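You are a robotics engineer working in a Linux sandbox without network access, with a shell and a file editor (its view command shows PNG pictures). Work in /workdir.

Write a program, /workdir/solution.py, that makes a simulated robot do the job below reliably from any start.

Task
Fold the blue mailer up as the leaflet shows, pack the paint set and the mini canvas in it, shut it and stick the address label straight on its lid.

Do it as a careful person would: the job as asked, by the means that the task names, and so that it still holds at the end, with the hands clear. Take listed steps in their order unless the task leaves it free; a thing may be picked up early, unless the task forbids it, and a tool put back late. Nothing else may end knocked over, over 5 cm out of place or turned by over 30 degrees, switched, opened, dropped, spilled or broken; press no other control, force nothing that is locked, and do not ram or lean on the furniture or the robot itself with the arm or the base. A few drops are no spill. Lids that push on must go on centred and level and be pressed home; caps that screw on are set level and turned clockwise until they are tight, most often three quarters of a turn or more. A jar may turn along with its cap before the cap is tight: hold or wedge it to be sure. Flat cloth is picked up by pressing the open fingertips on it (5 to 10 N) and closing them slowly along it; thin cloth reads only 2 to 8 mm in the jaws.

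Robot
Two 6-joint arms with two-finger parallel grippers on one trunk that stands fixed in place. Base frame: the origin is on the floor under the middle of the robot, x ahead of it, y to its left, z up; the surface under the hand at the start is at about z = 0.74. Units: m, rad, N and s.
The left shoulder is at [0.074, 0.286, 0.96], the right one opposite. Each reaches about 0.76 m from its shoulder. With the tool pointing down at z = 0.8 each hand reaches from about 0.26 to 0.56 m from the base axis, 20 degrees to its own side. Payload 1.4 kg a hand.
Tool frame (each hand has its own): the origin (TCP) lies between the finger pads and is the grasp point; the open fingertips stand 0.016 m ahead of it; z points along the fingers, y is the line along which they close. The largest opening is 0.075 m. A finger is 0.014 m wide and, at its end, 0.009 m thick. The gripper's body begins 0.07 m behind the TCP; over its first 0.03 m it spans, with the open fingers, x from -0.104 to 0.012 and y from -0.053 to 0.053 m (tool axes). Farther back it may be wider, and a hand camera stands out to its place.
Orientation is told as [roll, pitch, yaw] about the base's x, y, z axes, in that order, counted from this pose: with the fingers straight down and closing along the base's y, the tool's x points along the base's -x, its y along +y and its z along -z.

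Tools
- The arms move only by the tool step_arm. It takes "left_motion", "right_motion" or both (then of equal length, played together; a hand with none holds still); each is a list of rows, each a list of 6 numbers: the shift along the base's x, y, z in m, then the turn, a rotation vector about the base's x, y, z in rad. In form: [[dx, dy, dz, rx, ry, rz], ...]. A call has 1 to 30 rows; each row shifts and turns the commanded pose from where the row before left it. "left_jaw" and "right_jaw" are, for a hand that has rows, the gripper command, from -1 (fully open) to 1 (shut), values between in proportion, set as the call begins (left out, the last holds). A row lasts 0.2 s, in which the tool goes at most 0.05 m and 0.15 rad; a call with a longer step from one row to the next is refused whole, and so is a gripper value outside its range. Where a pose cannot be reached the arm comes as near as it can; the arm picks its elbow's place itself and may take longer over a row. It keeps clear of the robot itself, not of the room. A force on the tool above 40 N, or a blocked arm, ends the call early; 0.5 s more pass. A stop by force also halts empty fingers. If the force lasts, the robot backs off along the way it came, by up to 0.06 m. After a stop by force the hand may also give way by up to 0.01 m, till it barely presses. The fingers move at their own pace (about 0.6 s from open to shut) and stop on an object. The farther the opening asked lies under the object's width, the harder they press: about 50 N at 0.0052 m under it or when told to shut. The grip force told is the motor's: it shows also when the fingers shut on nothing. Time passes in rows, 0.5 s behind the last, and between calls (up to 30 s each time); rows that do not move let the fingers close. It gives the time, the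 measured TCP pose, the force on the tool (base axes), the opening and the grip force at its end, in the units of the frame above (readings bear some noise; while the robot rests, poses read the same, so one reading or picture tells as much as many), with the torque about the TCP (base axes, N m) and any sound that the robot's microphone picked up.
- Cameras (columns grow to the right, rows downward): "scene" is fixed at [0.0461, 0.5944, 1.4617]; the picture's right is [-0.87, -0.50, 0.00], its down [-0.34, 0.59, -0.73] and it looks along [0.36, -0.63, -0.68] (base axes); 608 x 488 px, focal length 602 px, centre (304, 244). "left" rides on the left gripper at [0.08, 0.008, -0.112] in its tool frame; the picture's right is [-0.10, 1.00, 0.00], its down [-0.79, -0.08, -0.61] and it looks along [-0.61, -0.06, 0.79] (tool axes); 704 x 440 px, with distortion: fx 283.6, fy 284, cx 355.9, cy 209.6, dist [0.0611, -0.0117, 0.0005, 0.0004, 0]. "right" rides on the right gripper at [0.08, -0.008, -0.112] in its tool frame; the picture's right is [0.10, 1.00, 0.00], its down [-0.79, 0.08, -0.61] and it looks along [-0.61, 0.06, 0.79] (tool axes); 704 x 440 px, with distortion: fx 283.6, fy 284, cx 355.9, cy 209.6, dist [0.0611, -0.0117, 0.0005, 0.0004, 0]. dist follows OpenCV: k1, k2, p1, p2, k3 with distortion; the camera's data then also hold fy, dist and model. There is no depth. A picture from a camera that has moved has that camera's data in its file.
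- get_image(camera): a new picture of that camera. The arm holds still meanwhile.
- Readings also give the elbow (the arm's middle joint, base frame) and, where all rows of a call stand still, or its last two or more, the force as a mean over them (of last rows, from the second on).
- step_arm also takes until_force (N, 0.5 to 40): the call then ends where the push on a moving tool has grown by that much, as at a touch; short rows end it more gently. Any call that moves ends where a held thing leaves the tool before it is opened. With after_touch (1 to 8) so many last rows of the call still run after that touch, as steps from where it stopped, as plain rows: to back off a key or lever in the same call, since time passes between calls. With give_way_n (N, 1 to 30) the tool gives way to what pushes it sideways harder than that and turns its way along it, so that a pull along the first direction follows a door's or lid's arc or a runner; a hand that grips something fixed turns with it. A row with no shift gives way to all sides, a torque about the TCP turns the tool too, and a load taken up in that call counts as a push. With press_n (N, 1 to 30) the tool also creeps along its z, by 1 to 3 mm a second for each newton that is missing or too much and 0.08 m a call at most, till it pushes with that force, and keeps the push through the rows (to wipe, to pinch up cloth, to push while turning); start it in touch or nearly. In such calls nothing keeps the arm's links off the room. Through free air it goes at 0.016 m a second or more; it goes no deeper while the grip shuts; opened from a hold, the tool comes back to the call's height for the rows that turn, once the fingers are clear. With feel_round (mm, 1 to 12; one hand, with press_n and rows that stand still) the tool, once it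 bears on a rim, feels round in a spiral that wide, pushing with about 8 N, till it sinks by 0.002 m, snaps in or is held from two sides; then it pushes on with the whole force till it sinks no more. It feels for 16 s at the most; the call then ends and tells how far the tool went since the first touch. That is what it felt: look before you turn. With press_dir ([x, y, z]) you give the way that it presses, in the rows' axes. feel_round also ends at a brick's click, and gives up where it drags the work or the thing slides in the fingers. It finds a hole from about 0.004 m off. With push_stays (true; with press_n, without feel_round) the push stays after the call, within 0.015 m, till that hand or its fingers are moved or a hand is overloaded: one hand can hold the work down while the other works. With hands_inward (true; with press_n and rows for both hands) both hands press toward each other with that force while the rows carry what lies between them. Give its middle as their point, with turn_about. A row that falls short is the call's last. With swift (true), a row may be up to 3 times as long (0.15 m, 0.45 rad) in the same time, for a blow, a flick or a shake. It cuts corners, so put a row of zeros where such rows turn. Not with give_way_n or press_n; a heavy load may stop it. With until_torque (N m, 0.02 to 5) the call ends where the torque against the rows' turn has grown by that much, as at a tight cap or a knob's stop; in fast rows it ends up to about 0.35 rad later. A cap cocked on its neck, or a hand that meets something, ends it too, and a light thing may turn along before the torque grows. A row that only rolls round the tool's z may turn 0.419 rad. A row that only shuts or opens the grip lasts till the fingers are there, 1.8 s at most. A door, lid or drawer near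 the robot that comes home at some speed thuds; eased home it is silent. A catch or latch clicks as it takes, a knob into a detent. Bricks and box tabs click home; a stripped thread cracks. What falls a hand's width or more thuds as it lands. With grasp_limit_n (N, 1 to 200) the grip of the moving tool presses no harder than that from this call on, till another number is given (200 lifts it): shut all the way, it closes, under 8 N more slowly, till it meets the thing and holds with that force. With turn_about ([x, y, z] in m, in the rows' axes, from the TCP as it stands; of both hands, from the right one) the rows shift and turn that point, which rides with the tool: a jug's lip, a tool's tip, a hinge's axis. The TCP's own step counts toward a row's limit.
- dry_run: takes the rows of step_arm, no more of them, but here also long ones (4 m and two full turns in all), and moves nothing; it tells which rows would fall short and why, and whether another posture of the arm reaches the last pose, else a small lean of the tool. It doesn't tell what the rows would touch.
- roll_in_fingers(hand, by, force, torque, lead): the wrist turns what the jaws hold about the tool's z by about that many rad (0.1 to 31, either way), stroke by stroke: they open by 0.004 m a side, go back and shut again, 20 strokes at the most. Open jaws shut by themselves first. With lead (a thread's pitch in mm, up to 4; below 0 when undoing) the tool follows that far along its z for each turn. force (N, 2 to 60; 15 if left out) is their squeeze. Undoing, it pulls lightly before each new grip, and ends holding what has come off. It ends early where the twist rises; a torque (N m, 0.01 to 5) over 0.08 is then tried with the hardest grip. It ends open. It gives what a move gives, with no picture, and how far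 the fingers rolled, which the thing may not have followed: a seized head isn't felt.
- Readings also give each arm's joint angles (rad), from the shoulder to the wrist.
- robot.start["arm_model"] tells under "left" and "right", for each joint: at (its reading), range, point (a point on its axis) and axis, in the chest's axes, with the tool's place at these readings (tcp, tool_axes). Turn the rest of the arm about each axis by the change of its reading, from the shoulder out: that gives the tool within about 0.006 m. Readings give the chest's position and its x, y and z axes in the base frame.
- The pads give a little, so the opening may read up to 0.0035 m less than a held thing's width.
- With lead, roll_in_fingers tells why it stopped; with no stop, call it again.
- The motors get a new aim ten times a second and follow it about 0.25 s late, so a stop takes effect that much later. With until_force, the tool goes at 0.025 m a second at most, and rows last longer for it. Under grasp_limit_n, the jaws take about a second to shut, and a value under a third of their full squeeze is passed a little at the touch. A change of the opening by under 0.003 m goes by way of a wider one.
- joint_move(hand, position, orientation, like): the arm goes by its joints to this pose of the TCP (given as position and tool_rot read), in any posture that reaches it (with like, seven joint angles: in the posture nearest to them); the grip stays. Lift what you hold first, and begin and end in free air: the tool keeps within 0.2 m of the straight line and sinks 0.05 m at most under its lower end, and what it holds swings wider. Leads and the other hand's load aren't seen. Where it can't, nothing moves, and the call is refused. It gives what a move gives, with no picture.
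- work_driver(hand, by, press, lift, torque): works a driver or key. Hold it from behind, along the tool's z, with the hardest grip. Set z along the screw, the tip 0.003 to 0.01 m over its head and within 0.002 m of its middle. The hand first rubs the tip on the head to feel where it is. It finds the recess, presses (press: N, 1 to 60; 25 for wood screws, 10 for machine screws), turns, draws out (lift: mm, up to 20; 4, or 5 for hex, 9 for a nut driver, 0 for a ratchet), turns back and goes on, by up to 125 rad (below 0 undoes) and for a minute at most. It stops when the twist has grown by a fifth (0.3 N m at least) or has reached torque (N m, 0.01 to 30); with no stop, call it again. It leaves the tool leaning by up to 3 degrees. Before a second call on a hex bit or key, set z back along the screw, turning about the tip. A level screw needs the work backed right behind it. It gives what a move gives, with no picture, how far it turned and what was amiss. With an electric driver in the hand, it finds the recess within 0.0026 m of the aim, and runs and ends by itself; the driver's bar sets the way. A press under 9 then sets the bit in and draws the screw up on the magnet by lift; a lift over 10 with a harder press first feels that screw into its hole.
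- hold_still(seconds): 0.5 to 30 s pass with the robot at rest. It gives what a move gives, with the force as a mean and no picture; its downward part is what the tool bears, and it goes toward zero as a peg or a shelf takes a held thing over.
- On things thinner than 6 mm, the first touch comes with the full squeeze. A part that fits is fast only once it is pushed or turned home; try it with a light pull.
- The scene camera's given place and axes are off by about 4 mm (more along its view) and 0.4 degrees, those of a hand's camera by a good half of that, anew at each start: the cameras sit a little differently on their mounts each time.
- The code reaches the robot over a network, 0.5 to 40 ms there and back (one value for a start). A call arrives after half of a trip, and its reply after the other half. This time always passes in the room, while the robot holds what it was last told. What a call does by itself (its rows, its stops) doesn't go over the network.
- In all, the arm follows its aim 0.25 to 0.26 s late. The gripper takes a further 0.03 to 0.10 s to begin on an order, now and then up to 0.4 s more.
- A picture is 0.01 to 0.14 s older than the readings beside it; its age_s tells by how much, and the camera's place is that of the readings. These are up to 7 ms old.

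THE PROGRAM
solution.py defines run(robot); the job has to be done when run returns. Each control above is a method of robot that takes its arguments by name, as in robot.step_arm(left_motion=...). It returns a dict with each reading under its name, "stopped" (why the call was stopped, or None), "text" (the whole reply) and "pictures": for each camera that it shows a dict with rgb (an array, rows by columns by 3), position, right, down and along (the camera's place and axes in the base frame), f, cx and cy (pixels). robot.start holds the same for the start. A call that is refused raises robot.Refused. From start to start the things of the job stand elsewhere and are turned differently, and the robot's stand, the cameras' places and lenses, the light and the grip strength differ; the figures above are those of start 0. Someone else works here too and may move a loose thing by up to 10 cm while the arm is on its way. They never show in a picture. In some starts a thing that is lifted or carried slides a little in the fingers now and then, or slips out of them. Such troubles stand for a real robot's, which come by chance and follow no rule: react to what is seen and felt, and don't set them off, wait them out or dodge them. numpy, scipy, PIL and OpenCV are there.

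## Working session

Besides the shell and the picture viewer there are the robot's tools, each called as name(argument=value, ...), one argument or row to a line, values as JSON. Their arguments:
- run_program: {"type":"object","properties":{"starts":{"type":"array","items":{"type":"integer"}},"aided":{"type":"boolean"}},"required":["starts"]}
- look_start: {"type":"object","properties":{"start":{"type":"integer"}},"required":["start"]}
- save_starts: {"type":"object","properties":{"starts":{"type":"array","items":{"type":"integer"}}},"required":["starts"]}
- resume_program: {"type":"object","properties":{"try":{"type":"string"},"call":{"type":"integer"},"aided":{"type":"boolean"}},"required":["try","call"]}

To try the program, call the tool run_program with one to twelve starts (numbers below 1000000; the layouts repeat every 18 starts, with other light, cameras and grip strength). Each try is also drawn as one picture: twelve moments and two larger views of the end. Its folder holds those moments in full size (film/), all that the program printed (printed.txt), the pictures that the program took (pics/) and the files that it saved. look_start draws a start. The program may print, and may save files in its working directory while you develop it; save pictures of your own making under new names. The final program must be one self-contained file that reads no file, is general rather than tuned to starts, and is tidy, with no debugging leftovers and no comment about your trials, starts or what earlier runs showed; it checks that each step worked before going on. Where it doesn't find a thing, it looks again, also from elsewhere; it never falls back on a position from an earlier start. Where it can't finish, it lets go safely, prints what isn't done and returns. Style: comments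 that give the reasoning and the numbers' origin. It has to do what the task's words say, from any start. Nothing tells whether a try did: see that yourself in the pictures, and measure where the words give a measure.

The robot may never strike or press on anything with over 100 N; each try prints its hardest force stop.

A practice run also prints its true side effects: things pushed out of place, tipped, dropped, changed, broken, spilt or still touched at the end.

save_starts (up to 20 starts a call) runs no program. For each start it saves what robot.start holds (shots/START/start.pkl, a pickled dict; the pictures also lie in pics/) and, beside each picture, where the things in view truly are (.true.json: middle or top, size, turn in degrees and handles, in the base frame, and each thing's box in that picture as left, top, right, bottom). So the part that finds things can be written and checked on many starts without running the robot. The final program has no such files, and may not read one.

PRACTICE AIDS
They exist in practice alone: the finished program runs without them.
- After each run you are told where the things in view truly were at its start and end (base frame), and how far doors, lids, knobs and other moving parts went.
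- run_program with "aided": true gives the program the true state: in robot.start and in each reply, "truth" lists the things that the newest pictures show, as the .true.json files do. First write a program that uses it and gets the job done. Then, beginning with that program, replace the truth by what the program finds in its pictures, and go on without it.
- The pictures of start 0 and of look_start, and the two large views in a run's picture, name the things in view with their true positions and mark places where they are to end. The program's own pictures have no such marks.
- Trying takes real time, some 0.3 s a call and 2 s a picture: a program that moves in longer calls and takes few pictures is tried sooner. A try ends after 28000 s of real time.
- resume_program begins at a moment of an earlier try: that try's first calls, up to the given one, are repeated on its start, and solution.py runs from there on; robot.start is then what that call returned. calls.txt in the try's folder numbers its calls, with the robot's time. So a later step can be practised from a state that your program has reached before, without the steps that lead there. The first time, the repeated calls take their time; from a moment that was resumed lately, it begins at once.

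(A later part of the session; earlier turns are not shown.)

View /workdir/z.png

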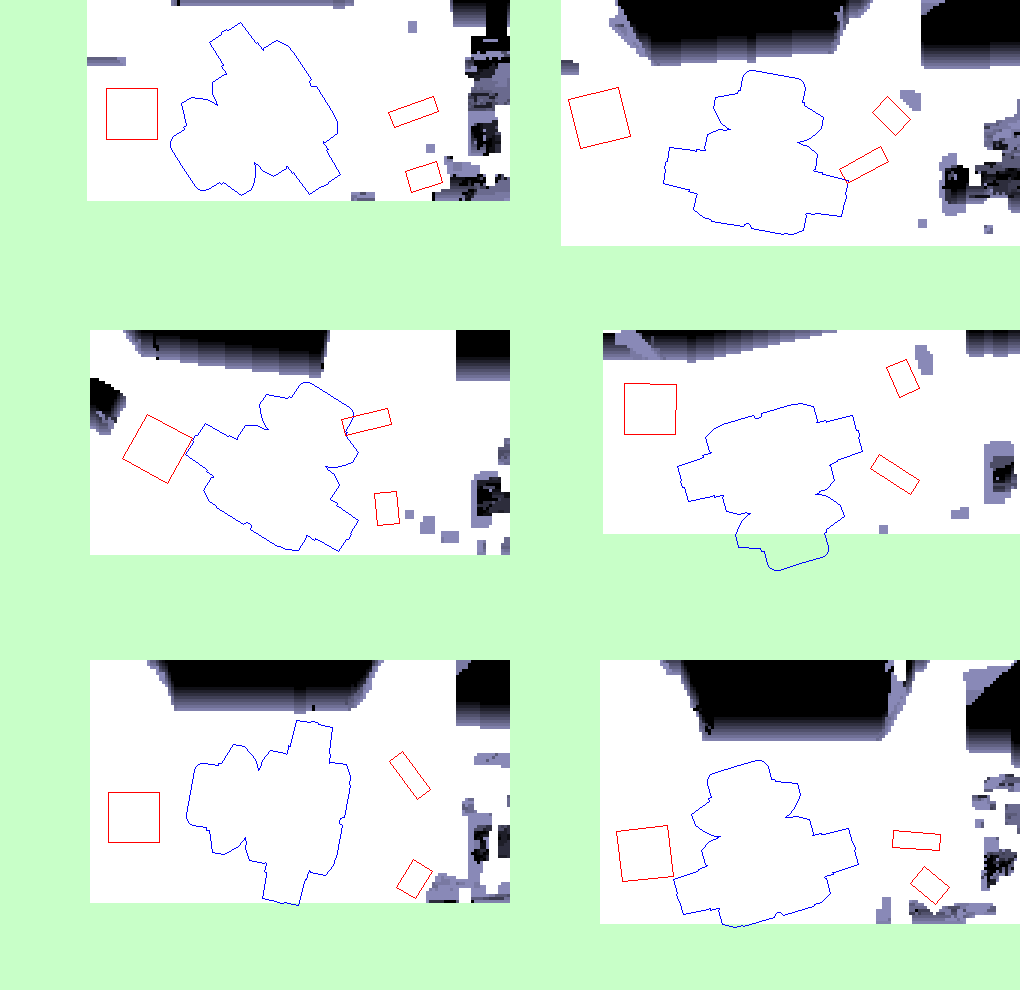

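```bash
cd /workdir; wc -l src/*.py x.py e51.py; cat src/fold.py
```

```text
   213 src/arm.py
   286 src/bench.py
   146 src/blank.py
    46 src/dev.py
   524 src/fold.py
    92 src/hand.py
   184 src/kin.py
   136 src/mailer.py
   249 src/pack.py
   265 src/plan.py
    80 src/see.py
   106 src/survey.py
    92 src/things.py
    76 x.py
    31 e51.py
  2526 total


def straddle(crease, inner, lean, width, flip):
    """The hand with its jaws across a crease: the inner pad's tip at (outward, up), leaning inward by lean degrees."""
    R = rot(-math.radians(lean) * EY)
    return crease @ tool(np.array([inner[0], 0, inner[1]]) + R[:, 0] * width / 2, -R[:, 2], flip * R[:, 0])


def standing(crease, at, lean, width, flip, above=0.0):
    """The same with the inner finger standing on the card; as it leans it rolls onto its tip's far corner."""
    turn, thick = math.radians(lean), 0.0076
    inner = (at - thick * (1 - math.cos(turn)), CARD / 2 + above + thick * max(0, math.sin(turn)))
    return straddle(crease, inner, lean, width, flip)


APPROACH = np.array([pose([0, 0, -d]) for d in (0.008, 0.02, 0.04, 0.06)])
SLANTS = [(0, 0)] + list(itertools.product(range(0, 360, 30), (12, 24, 35)))


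def floor_holds(m, states, spots, slants=SLANTS, facings=range(0, 360, 45), graze=0.0):
    """Ways to hold the mailer down with shut fingertips, clear of the panels in all these states."""
    keys = list(itertools.product(spots, slants, facings))
    return clear_holds(m, states, keys, [m.touching(*spot, m.leaning(*slant, facing), 1) for spot, slant, facing in keys], 0.1, graze)


def wall_holds(m, states, side, places, slants, facings=range(0, 360, 45)):
    """The same on top of a locked side wall."""
    keys = list(itertools.product(places, slants, facings))
    return clear_holds(m, states, keys, [standing_on(m.at("floor", side * 85, v, HEIGHT), m.leaning(*slant, facing))
                                         for v, slant, facing in keys], 0.04)


def rim_holds(m, states, places):
    """The same on the outer edge of either side wall, clear of the lid as it comes down between them."""
    keys = [((side, v), (90 - side * (90 + turn), lean), facing) for side, v, turn, lean, facing
            in itertools.product((1, -1), places, (-35, 0, 35), (15, 28), range(0, 360, 45))]
    return clear_holds(m, states, keys, [with_tip(m.at("floor", side * 89, v, HEIGHT), m.leaning(*slant, facing))
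                                         for (side, v), slant, facing in keys], 0.05, 0.002)


def standing_on(point, axes):
    """The tool pose with the lowest part of the shut fingertips on a point."""
    corners = (FINGER_EDGES[:4] - TIP * EZ) @ axes.T
    weights = np.exp(-corners[:, 2] / 0.001)
    return with_tip(point - np.r_[weights @ corners[:, :2] / weights.sum(), corners[:, 2].min()], axes)


def clear_holds(m, states, keys, poses, approach, graze=0.0):
    poses = np.array(poses)
    above = poses @ pose([0, 0, -approach])
    gap = np.min([state.gap(placed(poses, upper(SHUT_HAND, 0.012))) + graze for state in states]
                 + [m.gap(placed(poses @ pose([0, 0, -d]), SHUT_HAND)) for d in np.linspace(0.3, 1, 3) * approach], 0)
    return [Way([A, T], SHUT_HAND, key, key[1][1] * 1e-4 + max(0, 0.009 - g), presses=True)
            for A, T, key, g in zip(above, poses, keys, gap) if g > 0.005]


class Crease(Step):
    """Folds a flap of the flat blank with one hand.

    One finger holds the card down at the crease, the other takes the flap's cut edge by friction, and the hand
    rocks. Each stroke leaves the flap steeper, until the edge slides up the pad and the jaws shut on the flap.
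    """
    ROCK = 42   # less gains too little a stroke against the card's spring-back

    def __init__(self, flap, length, places, goal=None, upright=85, dwell=10, enough=57):
        self.flap, self.length, self.places, self.goal, self.enough = flap, length / 1000, places, goal, enough
        self.upright, self.dwell = upright, dwell
        self.name = f"crease the {flap if isinstance(flap, str) else flap[0]} flap"
        self.end = ("inner", flap[1]) if flap[0] == "top" else flap

    def done(self, m, tries):
        return m.slope(self.end) > (self.upright - 4 * max(0, tries - 1) if self.goal else self.enough)

    def states(self, m):
        return [m, m.folded({self.flap: 90})]

    def ways(self, m):
        ways = []
        for along, flip in itertools.product(self.places, (1, -1)):
            C = m.crease(self.flap, along)
            poses = [standing(C, -0.01, 0, 0.075, flip, 0.075), standing(C, -0.004, 0, 0.075, flip),
                     standing(C, -0.004, self.ROCK, 0.075, flip), standing(C, -0.004, self.ROCK, 0, flip),
                     standing(C, -0.004, 0, 0, flip)]
            if self.goal:
                poses += [standing(C, -0.048, 47, 0.05, flip), standing(C, -self.length, 0, 0.075, flip)]
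            balls = [placed(T, upper(OPEN_HAND if k < 3 else SHUT_HAND, 0.03)) for k, T in enumerate(poses)]
            if m.gap(np.vstack(balls), [self.flap, self.end]) > 0.006:
                ways.append(Way(poses, OPEN_HAND, (along, flip)))
        self.support = [1000 * apply(m.crease(self.flap, along), [out, 0, 0])[:2]
                        for along in self.places for out in (-0.015, 0.02)]
        return ways

    def run(self, bench, arm, way, *_):
        station, idle = bench.mailer.T, 0
        # On the flat card the outer finger must reach down to the table, 3 mm under the inner one.
        dip = -3.5
        bench.travel(arm, station @ way.poses[0], 0.075)
        while (rest := bench.mailer.slope(self.end)) <= self.enough:
            before = bench.mailer.crease(self.flap, way.how[0])
            self.stroke(bench, arm, *way.how, dip if rest < 8 else 0)
            bench.look(arm)
            if bench.mailer.slope(self.end) < rest + 3:
                idle += 1
                # If the card has slid, the inner finger didn't hold it; if not, the outer one passed over its edge.
                dip += 2.5 if (inv(before) @ bench.mailer.crease(self.flap, way.how[0]))[0, 3] < -0.005 else -2
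            if idle > 2 or np.linalg.norm((bench.mailer.T - station)[:3, 3]) > 0.035:
                raise Trouble("a flap doesn't stay up")
        for _ in range(3 if self.goal else 0):
            self.fold_over(bench, arm, *way.how)
            bench.look(arm)
            if self.done(bench.mailer, 0) or np.linalg.norm((bench.mailer.T - station)[:3, 3]) > 0.035:
                break
        if not self.goal:
            bench.rig.move({arm: shifted(arm.aim, 0.075 * EZ)}, speed=0.15)

    def stroke(self, bench, arm, along, flip, lean):
        rig, rest = bench.rig, bench.mailer.slope(self.end)
        C = Mailer(bench.mailer.T).crease(self.flap, along)

        def aim(lean, width, force=0, above=0.0, at=-0.004, rise=0.0):
            T = standing(C, at, lean, width, flip, above) @ pose([0, 0, -rise])
            return arm.loaded(T, -force * EZ, apply(C, [at - 0.004, 0, CARD / 2]) if lean >= 0 else None)

        def rise(width):
            """A stiff flap's edge may stick on the pad as the jaws close, so the hand rises with it."""
            height = math.sqrt(max(0, self.length ** 2 - width ** 2)) - self.length * math.sin(math.radians(rest))
            return max(0, height) if steep and self.end == self.flap else 0

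        def rock(width, force, rise=0.0):
            rig.move({arm: [aim(lean, width - 0.00012 * lean * (width > 0.01), force, rise=rise)
                            for lean in np.linspace(0, self.ROCK, 6)]}, speed=0.06, again=1)

        # Under 33 degrees, the friction angle of pad and card, the edge can't slide up the pad.
        steep = rest > 34
        width = self.length * math.cos(math.radians(rest)) + 0.004
        wide = min(0.075, width + 0.012)
        at = -0.004 - (wide - width) / 2
        rig.move({arm: aim(lean, wide, 0, 0.008, at)}, speed=0.15, jaws={arm: wide})
        rig.settle(arm)
        rig.move({arm: [aim(lean, wide, 0, -0.002, at), aim(lean, wide, 14, 0, at)]}, speed=0.08)
        for _ in range(6):
            ask, before = min(width, arm.opening) - 0.012, arm.opening
            middle = (width + ask) / 2 if steep else width
            rig.play({arm: [aim(lean, middle, 14 if steep else 16, rise=rise(middle))] * 2}, {arm: ask},
                     again=2, grasp_limit_n=16 if steep else 11)
            width = min(width + 0.004, arm.opening)
            if width < 0.7 * self.length or (arm.opening > before - 0.003 and arm.squeeze > 7):
                break
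        if width < 0.7 * self.length and rest > 15:
            for width in np.linspace(width, 0, 4)[1:]:
                rig.play({arm: [aim(0, max(width, CARD), 10, at=-0.004 if width else -0.002, rise=rise(width))] * 2},
                         {arm: width}, again=2, grasp_limit_n=25)
            high = max(0, rise(0) - 0.004)
            rock(CARD, 10 if high else 14, high)
            rig.move({arm: [aim(20, CARD, 8, rise=high), aim(0, CARD, 2, rise=high)]}, speed=0.1)
            rig.play({arm: [aim(0, 0.075, 0, high + above, -0.0375) for above in (0.002, 0.008, 0.008)]}, {arm: 0.075})
        elif width < 0.7 * self.length:
            rig.move({arm: [aim(0, width, 0, 0.008)] * 3}, jaws={arm: 0.075})
        else:
            rock(width, 19)
            rig.play({arm: [aim(self.ROCK, (arm.opening + 0.075) / 2, 10)] + [aim(self.ROCK, 0.075, 5)] * 2},
                     {arm: 0.075})
            rig.move({arm: [aim(self.ROCK, 0.075, 0, 0.004), aim(self.ROCK / 2, 0.075, 0, 0.006),
                            aim(0, 0.075, 0, 0.008)]}, speed=0.1)

    def fold_over(self, bench, arm, along, flip):
        """The inner finger holds the card down farther in, and the outer one pushes the flap over toward it."""
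        rig, C = bench.rig, bench.mailer.crease(self.flap, along)
        rest = math.radians(bench.mailer.angles[self.flap])
        # The steeper the flap stands already, the farther in the jaws reach, and the longer their lever may be.
        at = -min(self.length + 0.003, 0.07 - self.length * math.cos(rest))
        hinge, lever = np.array([at - 0.0076, CARD / 2]), 0.7 * self.length + 0.75 * max(0, -at - 0.05)
        span = np.ptp(PANELS[self.flap][3] @ np.abs(PANELS[self.flap][2][1::-1]))

        def push(angle):
            """The outer fingertip on the flap; the inner one keeps pressing with 11 N besides."""
            turn = math.radians(angle)
            normal = np.array([-math.sin(turn), math.cos(turn)])
            chord = lever * np.array([math.cos(turn), math.sin(turn)]) - CARD / 2 * normal - hinge
            width = np.linalg.norm(chord) - 0.0076
            T = standing(C, at, math.degrees(math.atan2(chord[1], chord[0])), width, flip)
            down = max(0, -normal[1]) * crease_moment(span, angle) / lever
            force = max(17, 11 + down)
            x, z = hinge + chord * down / force
            rig.move({arm: arm.loaded(T, -force * EZ, apply(C, [x, 0, z]))}, speed=0.08, jaws={arm: width},
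                     again=2, grasp_limit_n=40)

        above = standing(C, at, 0, 0.075, flip, 0.075)
        if arm.aim[2, 3] > above[2, 3] - 0.02:
            rig.move({arm: above}, speed=0.1, jaws={arm: 0.075})
        rig.move({arm: [standing(C, at, 0, 0.075, flip, 0.008), standing(C, at, 0, 0.075, flip, -0.002),
                        arm.loaded(standing(C, at, 0, 0.075, flip), -14 * EZ)]}, speed=0.08, jaws={arm: 0.075})
        for angle in np.arange(self.goal, 90, -12)[::-1]:
            push(angle)
        rig.wait(self.dwell if at < -self.length + 0.004 else 4)
        debug_look(bench, arm, 'held', at * 1000)
        for angle in (self.goal - 20, 120, 100):
            push(angle)
        rig.move({arm: standing(C, at, 5, 0.075, flip, 0.005)}, speed=0.1, jaws={arm: 0.075})
        rig.move({arm: above}, speed=0.15)


class BackWall(Step):
    """Lifts the lid by its flap, takes hold of the lid itself and pushes the back wall over with it."""
    name = "fold the back wall"
    support = [(0, 0), (0, 49), (0, -30)]
    LIFT = [(0, 90), (20, 68), (40, 46), (60, 24), (80, 0)]                # back wall, tuck flap
    PUSH = np.array([(38, 6), (55, -7), (70, -22), (92, -44), (120, -75), (138, -98), (150, -96), (180, -100)])   # back wall, lid
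    PINCH, GRIP = 215, 182   # mm on the blank
    FREE, GOAL = 134, 169   # from the first on, pressing straight down will do, and the other hand makes way

    def done(self, m, tries):
        return m.angles["back"] > 62

    def pushed(self, m, angle):
        return m.folded({"back": angle, "lid": np.interp(angle, *self.PUSH.T), "tuck": 0})

    def states(self, m):
        return [m.folded({"back": b, "lid": 0, "tuck": t}) for b, t in self.LIFT] + [
            self.pushed(m, 110), self.pushed(m, self.FREE + 6), m.folded({"back": 76, "lid": -48, "tuck": 15})]

    def holds(self, m):
        # Only a slot is left between the two walls, so the fingers stand with their thin way across it.
        slants = [(math.degrees(math.atan2(v, u)), math.hypot(u, v)) for u in (-20, -10, 0, 10, 20) for v in (0, -4)]
        return floor_holds(m, self.states(m), [("floor", u, v) for u in (-45, -25, 0, 25, 45) for v in (-13, -18)], slants,
                           (0, 180), 0.003)

    def ways(self, m):
        ways = []
        for u, flip, tilt in itertools.product((-25, 25), (1, -1), (0, -20, 20)):
            first = m.grasping("tuck", u, self.PINCH, flip, tilt)
            lift = [m.folded({"back": b, "lid": 0, "tuck": t}).grasping("tuck", u, self.PINCH, flip, tilt) for b, t in self.LIFT]
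            push = [self.on_lid(m, b, u, flip, tilt) for b in (38, 110, 140, self.GOAL)]
            last = self.released(m, u, flip, tilt)
            poses = [shifted(first, -0.06 * first[:3, 2]), first] + lift + push + [shifted(last, -0.09 * last[:3, 2])]
            if self.pushed(m, 110).gap(placed(push[1], AJAR_HAND), ["lid", "tuck"]) > 0.004:
                ways.append(Way(poses, AJAR_HAND, (u, flip, tilt), abs(tilt) * 1e-4, shared=slice(-2)))
        return ways

    def released(self, m, u, flip, tilt):
        return m.folded({"back": 93, "lid": -50}).grasping("lid", u, self.GRIP, flip, tilt)

    def on_lid(self, m, angle, u, flip, tilt):
        return self.pushed(m, angle).grasping("lid", u, self.GRIP, flip, tilt)

    def run(self, bench, arm, way, holder, hold):
        rig, m = bench.rig, bench.mailer
        u, *how = way.how
        wall, depth = 0.0592, self.GRIP / 1000 - 0.1082

        def on_flap(back, tuck):
            return m.folded({"back": back, "lid": 0, "tuck": tuck}).grasping("tuck", u, self.PINCH, *how)

        def tips():
            return apply(inv(m.crease("back")), tip_of(arm.now()))[[0, 2]]

        def wall_angle():
            bend = math.acos(np.clip((tips() @ tips() - wall ** 2 - depth ** 2) / (2 * wall * depth), -1, 1))
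            return math.degrees(math.atan2(*tips()[::-1]) + math.atan2(depth * math.sin(bend), wall + depth * math.cos(bend)))

        def sunk(angle):
            """The wall's angle by the fingertips' height alone; the lid gives by 6 degrees between the pads."""
            slope = math.radians(self.pushed(m, angle).slope("lid") - 6)
            return 180 - math.degrees(math.asin(np.clip((tips()[1] - depth * math.sin(slope)) / wall, 0, 1)))

        def aim(angle, straight_down=False):
            """With the load that the two creases put on the hand, and a push that keeps the floor from tipping."""
            now = self.pushed(m, angle)
            twist = crease_moment(0.157, -now.angles["lid"])
            normal = now.way("back", 0, 0, 1)
            push = 0.65 * (crease_moment(0.17, angle) + twist) / wall
            push = push * EZ / normal[2] if straight_down else push * normal - 4 * now.way("back", 0, 1, 0)
            return arm.loaded(self.on_lid(m, angle, u, *how), push, now.at("lid", u, 108.2), 0.7 * twist * now.way("lid", -1, 0, 0))

        bench.press(holder, hold, 21)
        bench.travel(arm, m.T @ way.poses[0], 0.032)
        rig.move({arm: m.T @ way.poses[1]}, speed=0.05)
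        rig.grip({arm: 0}, grasp_limit_n=200)
        rig.move({arm: [on_flap(*key) for key in self.LIFT]}, speed=0.1)
        debug_look(bench, arm, "lift")
        # The grip is changed where wall and lid stay by themselves, or a fingertip would catch in the flap's crease.
        rig.move({arm: [on_flap(60, 8), on_flap(38, 18)]}, speed=0.1)
        rig.grip({arm: 0.04})
        debug_look(bench, arm, "loose")
        rig.move({arm: self.on_lid(m, 38, u, *how)}, speed=0.06)
        rig.grip({arm: 0})
        debug_look(bench, arm, "regrip")
        angle = 122
        rig.move({arm: [aim(a) for a in (55, 70, 85, 100, 112, angle)]}, speed=0.06)
        for _ in range(4):
            if wall_angle() < self.FREE - 2:
                angle = min(angle + 0.9 * (self.FREE - wall_angle()), 145)
                rig.move({arm: [aim(angle)] * 2}, speed=0.06)
        rig.move({arm: aim(self.FREE + 2, straight_down=True)}, speed=0.06)
        debug_look(bench, arm, "free", angle, wall_angle(), sunk(self.FREE + 2))
        bench.let_go(holder)
        bench.mailer = self.pushed(m, self.FREE + 4)
        bench.park(holder)
        angle = self.GOAL - 6
        rig.move({arm: [aim(a, straight_down=True) for a in np.linspace(self.FREE + 8, angle, 3)]}, speed=0.06)
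        for _ in range(4):
            if sunk(angle) < self.GOAL - 2 and arm.force[2] < 28:
                angle = min(angle + self.GOAL - sunk(angle), angle + 8, 180)
                rig.move({arm: [aim(angle, straight_down=True)] * 2}, speed=0.06)
        rig.wait(25)
        debug_look(bench, arm, "back", angle, wall_angle(), sunk(angle))
        rig.move({arm: [self.on_lid(m, angle, u, *how) for angle in (150, 130, 110)] + [self.released(m, u, *how)]}, speed=0.08)
        rig.grip({arm: 0.02})
        rig.move({arm: shifted(arm.aim, -0.09 * arm.aim[:3, 2])}, speed=0.15)
        bench.mailer = m.folded({"back": 90, "lid": -55, "tuck": 30})
        bench.look(arm)


def side_holds(m, states, side, firm=False):
    """Holds at the far end from the side that is being worked on. Only those on the floor keep it from tipping."""
    far = lambda turn: 90 + side * (90 + turn)
    slants = [(0, 0)] + [(far(turn), lean) for turn in (-50, 0, 50) for lean in (14, 26)]
    if m.angles["outer", -side] < 8 and not firm:
        return floor_holds(m, states, [(("outer", -side), -side * 118, 0)], slants)
    if m.locked(-side) and not firm:
        return wall_holds(m, states, -side, (-15, 15), slants)
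    return floor_holds(m, states, [("floor", -side * u, v) for u in (28, 43) for v in (-20, -5, 15)],
                       [(far(turn), lean) for turn in (-20, 0, 20, 40) for lean in (18, 27)],
                       [far(turn) for turn in range(-60, 61, 20)])


class Ear(Step):
    """Pinches an ear from above and turns it round its upright crease, so that its wall bears no load."""
    OUT, UP, GOAL, LET_GO = 35, 31, 146, 106   # mm from the ear's crease and from its wall's; degrees

    def __init__(self, wall, side):
        self.wall, self.ear, self.side, self.name = wall, (wall + " ear", side), side, f"turn a {wall} ear in"
        self.upward, self.opposite = (EY, "front ear") if wall == "back" else (-EY, "back ear")

    def done(self, m, tries):
        return m.angles[self.ear] > 62

    def pinching(self, m, angle, flip, tilt):
        # An ear that is turned in would strike the floor if its wall leaned inward.
        F = m.folded({self.ear: angle, self.wall: np.interp(angle, (0, 40), (m.angles[self.wall], 90.5))}).frame(self.ear)
        tip = apply(F, (self.side * (85 + self.OUT) * EX + (49 + self.UP) * self.upward + 1.5 * EZ) / 1000)
        lean = math.radians(tilt)
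        return tool(tip, -F[:3, :3] @ (math.cos(lean) * self.upward + math.sin(lean) * self.side * EX), flip * F[:3, 2])

    def holds(self, m):
        return side_holds(m, [m], self.side)

    def ways(self, m):
        ways, rest = [], m.angles[self.ear]
        for ahead, flip, tilt in itertools.product((0, 20, 40), (1, -1), (0, -7, -14, 8, 18)):
            # The open jaws may start ahead of the ear, which saves the wrist some of its turn.
            first, width = rest + ahead, 0.022 + 0.07 * math.tan(math.radians(ahead))
            poses = np.array([self.pinching(m, angle, flip, tilt) for angle in np.linspace(first, self.GOAL, 17)])
            last = self.pinching(m, self.LET_GO, flip, tilt)
            gap = min(m.gap(placed(poses[0] @ np.r_[[np.eye(4)], APPROACH], hand_shape(min(width, 0.075))), [self.ear]).min(),
                      m.gap(placed(poses, SHUT_HAND), [self.ear, (self.opposite, self.side)]).min() + 0.004)
            if gap > 0.003 and width < 0.085:
                poses = [poses[0] @ pose([0, 0, -0.05]), *poses[::4], last @ pose([0, 0, -0.05])]
                ways.append(Way(poses, AJAR_HAND, (first, width, flip, tilt),
                                max(0, 0.008 - gap) + 1e-4 * abs(tilt) + 5e-5 * ahead))
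        return ways

    def run(self, bench, arm, way, holder, hold):
        rig, m = bench.rig, bench.mailer
        first, width, *how = way.how
        bench.press(holder, hold, 14)
        bench.travel(arm, m.T @ way.poses[0], width)
        rig.move({arm: m.T @ way.poses[1]}, speed=0.1)
        rig.grip({arm: 0}, grasp_limit_n=200)
        if not 0.001 < arm.opening < 0.006:
            raise Trouble("the jaws missed the ear")
        twist = crease_moment(0.054, self.GOAL) * m.crease(self.ear)[:3, 1]
        rig.move({arm: [self.pinching(m, angle, *how) for angle in np.linspace(first, self.GOAL - 15, 6)]
                  + [arm.loaded(self.pinching(m, self.GOAL, *how), np.zeros(3), torque=-twist)]}, speed=0.08)
        rig.wait(8)
        debug_look(bench, arm, 'ear')
        rig.move({arm: [self.pinching(m, angle, *how) for angle in np.linspace(self.GOAL, self.LET_GO, 4)]}, speed=0.08)
        rig.grip({arm: 0.014})
        rig.move({arm: m.T @ way.poses[-1]}, speed=0.15)
        bench.let_go(holder)
        bench.look(arm)


def with_side(m, side, outer, slope):
    """The mailer with an outer wall at one angle and the inner wall at another slope."""
    # The two creases beside the narrow strip on top share the bend.
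    top = (slope - outer) / 2
    return m.folded({("outer", side): outer, ("top", side): top, ("inner", side): slope - outer - top})


class RollOver(Step):
    """The jaws lift an outer wall by its inner one; then one finger tips that over, and the jaws shut on both."""
    name = "roll a side wall over"
    LIFT = [(20, 84), (40, 93), (59, 102)]   # outer wall, slope of the inner wall
    # The same, with the wrist's lean outward and how far down the inner wall its finger is.
    CLOSE = [(45, 152, 45, 40), (62, 155, 45, 40), (80, 165, 40, 40), (90, 185, 28, 36), (90, 202, 22, 24), (90, 217, 16, 15)]
    WIPE = [(90, 235, 10, 14), (90, 245, 4, 14)]
    HOME = [(90, 255, 0, 24), (90, 262, 0, 34), (90, 270, 0, 44)]

    def __init__(self, side):
        self.side, self.outer, self.inner = side, ("outer", side), ("inner", side)

    def done(self, m, tries):
        return m.locked(self.side)

    def raised(self, m):
        return m if m.angles[self.outer] > 18 else m.folded({self.outer: 28})

    def states(self, m):
        return [m, m.folded({self.outer: 86}), with_side(m, self.side, 90, 180)]

    def holds(self, m):
        return side_holds(m, self.states(m), self.side, firm=self.raised(m) is not m)

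    def axes(self, m, flip, tilt, lean):
        """Out from the wall, up along the fingers, and the tool's axes."""
        out, _, up = (m.crease(self.outer)[:3, :3] @ rot(math.radians(lean) * EY)).T
        return out, up, tool(0 * EZ, -rot(math.radians(tilt) * out) @ up, flip * out)[:3, :3]

    def lifting(self, m, v, flip, tilt):
        """With the inner wall pinched: where it stands, on its way up, and where it will stay."""
        rest = (m.angles[self.outer], m.slope(self.inner))
        return [with_tip(with_side(m, self.side, outer, slope).at(self.inner, self.side * 186, v),
                         self.axes(m, flip, tilt, 90 - slope)[2])
                for outer, slope in [rest] + self.LIFT + [(30, 28 + rest[1] - rest[0])]]

    def jaws(self, m, v, flip, tilt, outer, slope, lean, reach, width=None):
        """The hand's pose and opening with one finger so far down the inner wall and the other at the outer wall."""
        s, (out, up, axes) = self.side, self.axes(m, flip, tilt, lean)
        m = with_side(m, s, outer, slope)
        face = m.way(self.inner, 0, 0, -1)
        tip = m.at(self.inner, s * (154.1 + reach), v, 0) + 0.0076 * max(0, out @ face) * face
        if width is None:
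            wall = np.array([m.at(self.outer, s * u, v, 0) - tip for u in np.linspace(100, 148.8, 25)])
            width = (wall @ out)[wall @ up >= min(0, (wall @ up).max())].max()
        return with_tip(tip + out * width / 2, axes), width

    def stroke(self, m, *how):
        """From clear of the walls as they stand to where the inner one hangs over the ears."""
        outer, slope = m.angles[self.outer], m.slope(self.inner)
        lean = np.interp(slope, (170, 215), (45, 16))
        keys = [(outer, slope - 22, lean, 36)] + [(outer + 4, s, lean, 40) for s in (135, 150) if s > slope]
        width = min(0.075, self.jaws(m, *how, *keys[-1])[1] + 0.009)
        keys = [(*key, width) for key in keys] + [key for key in self.CLOSE[:-1] if key[0] > outer + 8 and key[1] > slope]
        return [self.jaws(m, *how, *key) for key in keys + self.CLOSE[-1:]]

    def ways(self, m):
        ways = []
        own = [(part, self.side) for part in ("outer", "top", "inner", "front ear", "back ear")]
        for how in itertools.product((-26, -16, -8, 8, 16, 26), (1, -1), (0, -7, 7, -16, 16, -25, 25)):
            stroke = self.stroke(self.raised(m), *how) + [self.jaws(m, *how, *key) for key in self.WIPE[1:] + self.HOME[2:]]
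            poses = [T for T, _ in stroke]
            gap = min(m.gap(placed(T, hand_shape(width)), own) for T, width in stroke)
            if self.raised(m) is not m:
                poses = self.lifting(m, *how)[::3] + poses
            if gap > 0.003:
                poses = [poses[0] @ pose([0, 0, -0.045])] + poses + [poses[-1] @ pose([0, 0, -0.06])]
                ways.append(Way(poses, hand_shape(0.045), how, max(0, 0.008 - gap) + 1e-4 * abs(how[2]), shared=slice(-4)))
        return ways

    def run(self, bench, arm, way, holder, hold):
        rig, m = bench.rig, bench.mailer
        bench.press(holder, hold, 20)
        if self.raised(m) is not m:
            first, *lift, last = self.lifting(m, *way.how)
            bench.travel(arm, m.T @ way.poses[0], 0.032)
            rig.move({arm: first}, speed=0.1)
            rig.grip({arm: 0}, grasp_limit_n=200)
            rig.move({arm: lift}, speed=0.06)
            rig.wait(4)
            debug_look(bench, arm, 'lift')
            rig.move({arm: last}, speed=0.08)
            rig.grip({arm: 0.026})
            rig.move({arm: last @ pose([0, 0, -0.045])}, speed=0.12)
            bench.look(arm)
            m = bench.mailer
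            if self.raised(m) is not m:
                raise Trouble("a side wall doesn't stay up")
        stroke = self.stroke(m, *way.how)
        bench.travel(arm, stroke[0][0] @ pose([0, 0, -0.02]), stroke[0][1])
        for T, width in stroke[:-1]:
            rig.move({arm: T}, speed=0.08, jaws={arm: width}, grasp_limit_n=50)
            debug_look(bench, arm, 'roll')
        bench.let_go(holder)
        bench.mailer = with_side(m, self.side, 90, 200)
        bench.park(holder)
        rig.move({arm: stroke[-1][0]}, speed=0.08, jaws={arm: stroke[-1][1]})
        self.lock(bench, arm, way.how)

    def lock(self, bench, arm, how):
        rig, clicks, m = bench.rig, bench.rig.clicks, bench.mailer
        debug_look(bench, arm, 'over')
        T, width = self.jaws(m, *how, *self.WIPE[0])
        rig.move({arm: T}, speed=0.03, jaws={arm: width})
        rig.move({arm: self.jaws(m, *how, *self.WIPE[1], width)[0]}, speed=0.03)
        rig.wait(6)
        debug_look(bench, arm, 'wipe', round(width * 1000, 1))
        rig.move({arm: [self.jaws(m, *how, *key, width)[0] for key in self.HOME[:2]]}, speed=0.04)
        debug_look(bench, arm, 'ride')
        for squeeze in (12, 18):
            top, home = (self.jaws(m, *how, 90, 270, 0, depth)[0] for depth in (34, 42))
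            rig.play({arm: [top] * 7}, {arm: 0}, grasp_limit_n=squeeze)
            debug_look(bench, arm, 'clamp')
            rig.move({arm: arm.loaded(home, -1.3 * squeeze * EZ)}, speed=0.02)
            debug_look(bench, arm, 'drag')
            if rig.clicks > clicks or squeeze == 18:
                break
            rig.move({arm: home}, speed=0.05)
            rig.grip({arm: 0.018})
            debug_look(bench, arm, 'eased')
        rig.move({arm: home}, speed=0.05)
        rig.grip({arm: 0.06})
        rig.move({arm: shifted(arm.aim, 0.07 * EZ)}, speed=0.1)
        bench.look(arm)
        m = bench.mailer
        if m.locked(self.side):
            top = standing_on(m.at("floor", self.side * 84, how[0] / 2, HEIGHT), arm.aim[:3, :3])
            rig.move({arm: [shifted(top, 0.02 * EZ)] * 4}, jaws={arm: 0}, grasp_limit_n=200)
            for force in (12, 24):
                rig.move({arm: [shifted(top, -0.002 * EZ)] * (force == 12) + [arm.loaded(top, -force * EZ)]}, speed=0.04)
                debug_look(bench, arm, 'pressed')
            rig.wait(5)
            rig.move({arm: [top, shifted(top, 0.04 * EZ)]}, speed=0.1)
            bench.look(arm)
```

```bash
cd /workdir; cat x.py e51.py; cat src/dev.py; cat build.py; cat b
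```

```text
def short(n):
    w=n[12:].split(); s={'left':-1,'right':1}.get(w[0])
    k=' '.join(w[1:] if s else w); k={'front wall':'front','back wall':'back','tuck flap':'tuck','lid wing':'wing','outer wall':'outer','wall top':'top','inner wall':'inner'}.get(k,k)
    return (k,s) if s else k
def debug(*a): print(*[round(v,3) if isinstance(v,float) else v for v in a])
def peek(b,arm=None):
    r=b.rig.robot; n0=r.n
    for c in ([arm.hand] if arm else [])+['scene']:
        b.rig.look(c)
        if arm and r.truth['blue mailer']['n']==r.n: break
    for v in r.truth.values():
        if v['n']>n0: v['n']=r.n
    return r.truth['blue mailer']
def sounds(b):
    r=b.rig.robot; k=getattr(r,'heard',0) if 'heard' in r.__dict__ else 0; r.heard=len(r.log)
    return ' '.join(l for _,_,x in r.log[k:] for l in x.get('text','').splitlines() if 'sound' in l.lower() or 'click' in l.lower())
def debug_look(b,arm,*a):
    m=peek(b,arm); M=b.mailer.T
    debug('  ',*a,(tip_of(inv(M)@arm.now())*1000).round(1),(arm.force@M[:3,:3]).round(0),round(arm.opening*1000,1),round(arm.squeeze),b.rig.robot.angles(),m['centre'][:2],m['yaw'],m['tilt'] or '',b.rig.reply.get('stopped') or '',sounds(b))
def true_look(b,arm=None):
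    m=peek(b,arm); r=b.rig.robot; yaw=np.radians(m['yaw']); B=b.mailer.T
    if np.cos(yaw)*B[0,0]+np.sin(yaw)*B[1,0]<0: yaw+=np.pi
    b.mailer=Mailer(b.G@on_table(*m['centre'][:2],yaw),b.mailer.angles|{short(n):t['now'] for n,t in r.truth.items() if 'now' in t and t['n']==r.n})
    debug('   look',r.angles(),m['centre'][:2],m['yaw'],m['tilt'] or '','' if m['n']==r.n else 'OLD',sounds(b))
Bench.look=true_look
def look_round(b):
    r=b.rig.robot; n0=r.n
    for a in b.arms:
        b.park(b.other(a))
        for T in (pose([0.27,a.side*0.12,0.97],DOWN),pose([0.27,a.side*0.08,0.96],attitude(a,30,15))):
            b.travel(a,T); b.rig.look(a.hand)
    b.park(); b.rig.look('scene')
    for v in r.truth.values():
        if v['n']>n0: v['n']=r.n
    b.mailer=b.mailer.folded({short(n):t['now'] for n,t in r.truth.items() if 'now' in t and t['n']==r.n})
    print('unseen',set(PANELS)-{short(n) for n,t in r.truth.items() if 'now' in t and t['n']==r.n})
def fresh(robot):
    b=Bench(Rig(robot)); b.survey(); m=robot.truth['blue mailer']; blank=b.mailer.T
    B=on_table(*m['centre'][:2],np.radians(m['yaw'])); B=B if B[:3,0]@blank[:3,0]>0 else B@pose(axes=rot(np.pi*EZ)); b.G=blank@inv(B)
    return b
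def begin(robot,around=False):
    rig,ex=restore(robot); b=Bench(rig); b.mailer=Mailer(ex['B'],ex.get('angles')); b.G=ex['G']; b.room=Room(ex['heights'].astype(float),ex['table'])
    for t,T in zip(b.things,ex['things']): t.T=T
    for t,p in zip(b.things,ex.get('packed',[0]*3)): t.packed=p
    b.note_things()
    for a in b.arms: a.read(robot.start)
    b.look()
    if around: look_round(b); print({k:round(v) for k,v in b.mailer.angles.items()})
    return b
def keep(b,name):
    mark(b.rig,name,B=b.mailer.T,G=b.G,angles=b.mailer.angles,heights=b.room.heights.astype(np.float16),table=b.room.table,things=[t.T for t in b.things],packed=[t.packed for t in b.things]); print('  t',round(b.rig.reply['t']),'cpu',round(time.process_time()))
def creases():
    return [Crease('front',59.2,(-30,30),168,92,25),Crease('tuck',52.3,(-25,25))]+[Crease(('top',s),64.7,(-22,22)) for s in (1,-1)]+[Crease(('wing',s),51,(163.7,),159) for s in (1,-1)]
def true_find(b,thing,arm):
    peek(b,arm); r=b.rig.robot; t=[v for n,v in r.truth.items() if thing.name in n and 'centre' in v][0]
    T=b.G@on_table(*t['centre'][:2],np.radians(t['yaw'])); p=apply(inv(b.mailer.T),T[:3,3])
    if t['size'][0]<t['size'][1]: T=T@pose(axes=rot(np.pi/2*EZ))
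    thing.packed=bool(abs(p[0])<0.06 and abs(p[1])<0.04); thing.T=T; b.note_things()
    debug('   find',thing.name,t['centre'],t['yaw'],t['tilt'],t['n']==r.n,'packed'*thing.packed,p*1000)
Bench.find_again=true_find
def watch(b,arm,point,prefer,dist=0.13):
    opts=[]
    for az,el,roll in itertools.product(range(0,360,20),(15,30,45,60),range(0,360,45)):
        z=rot(math.radians(az)*EZ)@rot(math.radians(el)*EY)@EX
        T=tool(point-dist*z,z,rot(math.radians(roll)*z)@cross(EZ,z)); opts.append((-(z@unit(prefer))-0.1*T[2,0],len(opts),T))
    for _,_,T in sorted(opts):
        if arm.room(T)>0.012 and arm.kin.shape(T,OPEN_HAND)[:,2].min()>0.78 and b.clear(arm,[T],OPEN_HAND)[0]>0.03:
            try: b.travel(arm,T,0.075); return True
            except Trouble as e: print(e)
def label_note(b,arm,*a):
    r=b.rig.robot
    for c in ('left','right'): b.rig.look(c)
    t=r.truth.get('address label'); debug('  ',*a,tip_of(arm.now())*1000,arm.force.round(),round(arm.opening*1000,1),{k:v for k,v in t.items() if k not in('name','box')},[(n,v['centre'],v['yaw']) for n,v in r.truth.items() if 'feeder' in n or 'printer' in n],sounds(b),b.rig.reply.get('stopped'))
def start_no():
    import os; return int(os.getcwd().split('start')[-1])
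def label_note(b,arm,*a):
    r=b.rig.robot
    for c in ('left','right'): b.rig.look(c)
    t=r.truth.get('address label'); M=b.mailer.T; p=apply(inv(M)@b.G,t['centre'])*1000
    debug('  ',*a,tip_of(inv(M)@arm.now())*1000,arm.force.round(),round(arm.opening*1000,1),p.round(),round((t['yaw']-np.degrees(yaw_of(inv(b.G)@M)))%180,1),t['tilt'],t['foot_top_z'],r.n-t['n'],r.angles(),sounds(b))
def once(b,step):
    step,plan=b.arrange([step]); print('--',step.name,plan[0].hand,plan[1].how,plan[3] and plan[3].how,{str(k):round(b.mailer.angles[k]) for k in ('front','back',('wing',1),('wing',-1),'tuck','lid')})
    try: step.run(b,*plan)
    except Trouble as e: print('!!',e); b.withdraw(plan[0],b.other(plan[0])); b.look(plan[0])
def finish(b):
    b.do([BendTuck()]); keep(b,'g')
    try: b.do([Pack(b,b.goods[0],0)]); b.do([Pack(b,b.goods[1],0.018)])
    except Trouble as e: print('!!',e)
    keep(b,'h')
    once(b,Shut()); keep(b,'i')
    if b.mailer.slope('lid')<170: return
    b.mailer=b.mailer.folded({'lid':90,'tuck':90}); b.do([StickLabel(b,0),StickLabel(b,180)]); b.do([SmoothLabel()]); b.park(); keep(b,'j')
def whole(b):
    while b.make_room(0.03): pass
    b.do(creases()); keep(b,'b')
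    b.do([Ear('front',s) for s in (1,-1)])
    b.do([BackWall()]); keep(b,'c')
    b.do([Ear('back',s) for s in (1,-1)]); keep(b,'d')
    for side in (1,-1):
        for _ in range(2):
            if not b.mailer.locked(side): once(b,RollOver(side))
        keep(b,'f%d'%side)
    if b.mailer.locked(1) and b.mailer.locked(-1): finish(b)
def main(robot):
    b=fresh(robot); keep(b,'a')
    whole(b)


import pickle,base64,builtins,traceback
np.set_printoptions(precision=2,suppress=True,linewidth=200)
_out=open('out.txt','w')
def print(*a): builtins.print(*a,file=_out,flush=True)
class Rec:
    """development only: records all replies"""
    def __init__(s, robot):
        s.r=robot; s.start=robot.start; s.Refused=robot.Refused; s.log=[('start',{},robot.start)]; s.n=N0; s.truth={}; s.marks={}; s.last={}
        s.see(robot.start)
    def see(s,r):
        for t in r.get('truth',[]): s.truth[t['name']]=dict(t,n=s.n)
    def __getattr__(s,name):
        f=getattr(s.r,name)
        def g(**k):
            s.n+=1; r=f(**k); s.see(r)
            rr=dict(r,n=s.n)
            if 'pictures' in rr:
                rr['pictures']={c:dict(p,rgb=cv2.imencode('.png',np.asarray(p['rgb']))[1]) for c,p in rr['pictures'].items()}
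            s.log.append((name,k,rr)); return r
        return g
    def angles(s):
        return ' '.join(f"{''.join(w[0] for w in n[12:].split())}={t['now']:.0f}" for n,t in sorted(s.truth.items()) if 'now' in t and t['n']==s.n and abs(t['now']-s.last.get(n,0))>1.5 and not s.last.update({n:t['now']}))
    def save(s): pickle.dump(s.log,open('log.pkl','wb'))
def mark(rig,name,**extra):
    r=rig.robot; d={h:{k:v for k,v in a.__dict__.items() if k!='kin'} for h,a in rig.arms.items()}
    r.marks[name]=dict(n=r.n,arms=d,kin={h:a.kin.__dict__ for h,a in rig.arms.items()},extra=extra)
    r.marks[name]=pickle.loads(pickle.dumps(r.marks[name]))
    pickle.dump(r.marks,open('marks.pkl','wb')); print('== mark',name,r.n)
def restore(robot):
    rig=Rig.__new__(Rig); rig.robot=robot; rig.arms={}; rig.reply=robot.start; rig.clicks=0
    for h in HANDS:
        a=Arm.__new__(Arm); a.__dict__.update(STATE['arms'][h]); a.kin=Kinematics.__new__(Kinematics); k=a.kin; k.__dict__.update(STATE['kin'][h]); rig.arms[h]=a
        k.zero,_,o=k.layout(k.tool); k.sense=np.sign([k.axes[0,2],1,1,1,k.axes[4]@o,k.axes[5]@k.tool[:3,2]])
        a.load=np.zeros((0,4)); a.usual_weight=a.weight(a.kin.posture(pose([0.38,0.1*a.side,0.78],DOWN)))[1]
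    rig.left,rig.right=rig.arms['left'],rig.arms['right']
    rig.take(robot.start)
    for a in rig.arms.values():
        if np.linalg.norm(a.reading[:3,3]-a.command[:3,3])>0.004: print('anchor',a.hand,(a.reading[:3,3]-a.command[:3,3])*1000); rig.anchor(a)
    return rig,STATE['extra']
def run(robot):
    rec=Rec(robot)
    try: main(rec)
    except Exception: print(traceback.format_exc()); builtins.print('EXC')
    finally: rec.save()
import sys,pickle,base64
# build.py exp.py [run mark]
mods=[l.strip() for l in open('src/ORDER')]
s=''.join(open(f'src/{m}.py').read() for m in mods)
s+='\nN0=0\nSTATE=None\n'+open('src/dev.py').read()
if len(sys.argv)>2:
    m=pickle.load(open(f'runs/{sys.argv[2]}/marks.pkl','rb'))[sys.argv[3]]
    s+=f"\nSTATE=pickle.loads(base64.b64decode({base64.b64encode(pickle.dumps(m))!r}))\nN0={m['n']}\n"
    print('resume',sys.argv[2],m['n'])
s+=open(sys.argv[1]).read()
compile(s,'solution.py','exec')
open('solution.py','w').write(s)
#!/bin/bash
# b eN [run mark]
e=$1; shift; cat x.py $e.py > /tmp/exp.py; python3 build.py /tmp/exp.py "$@"
```

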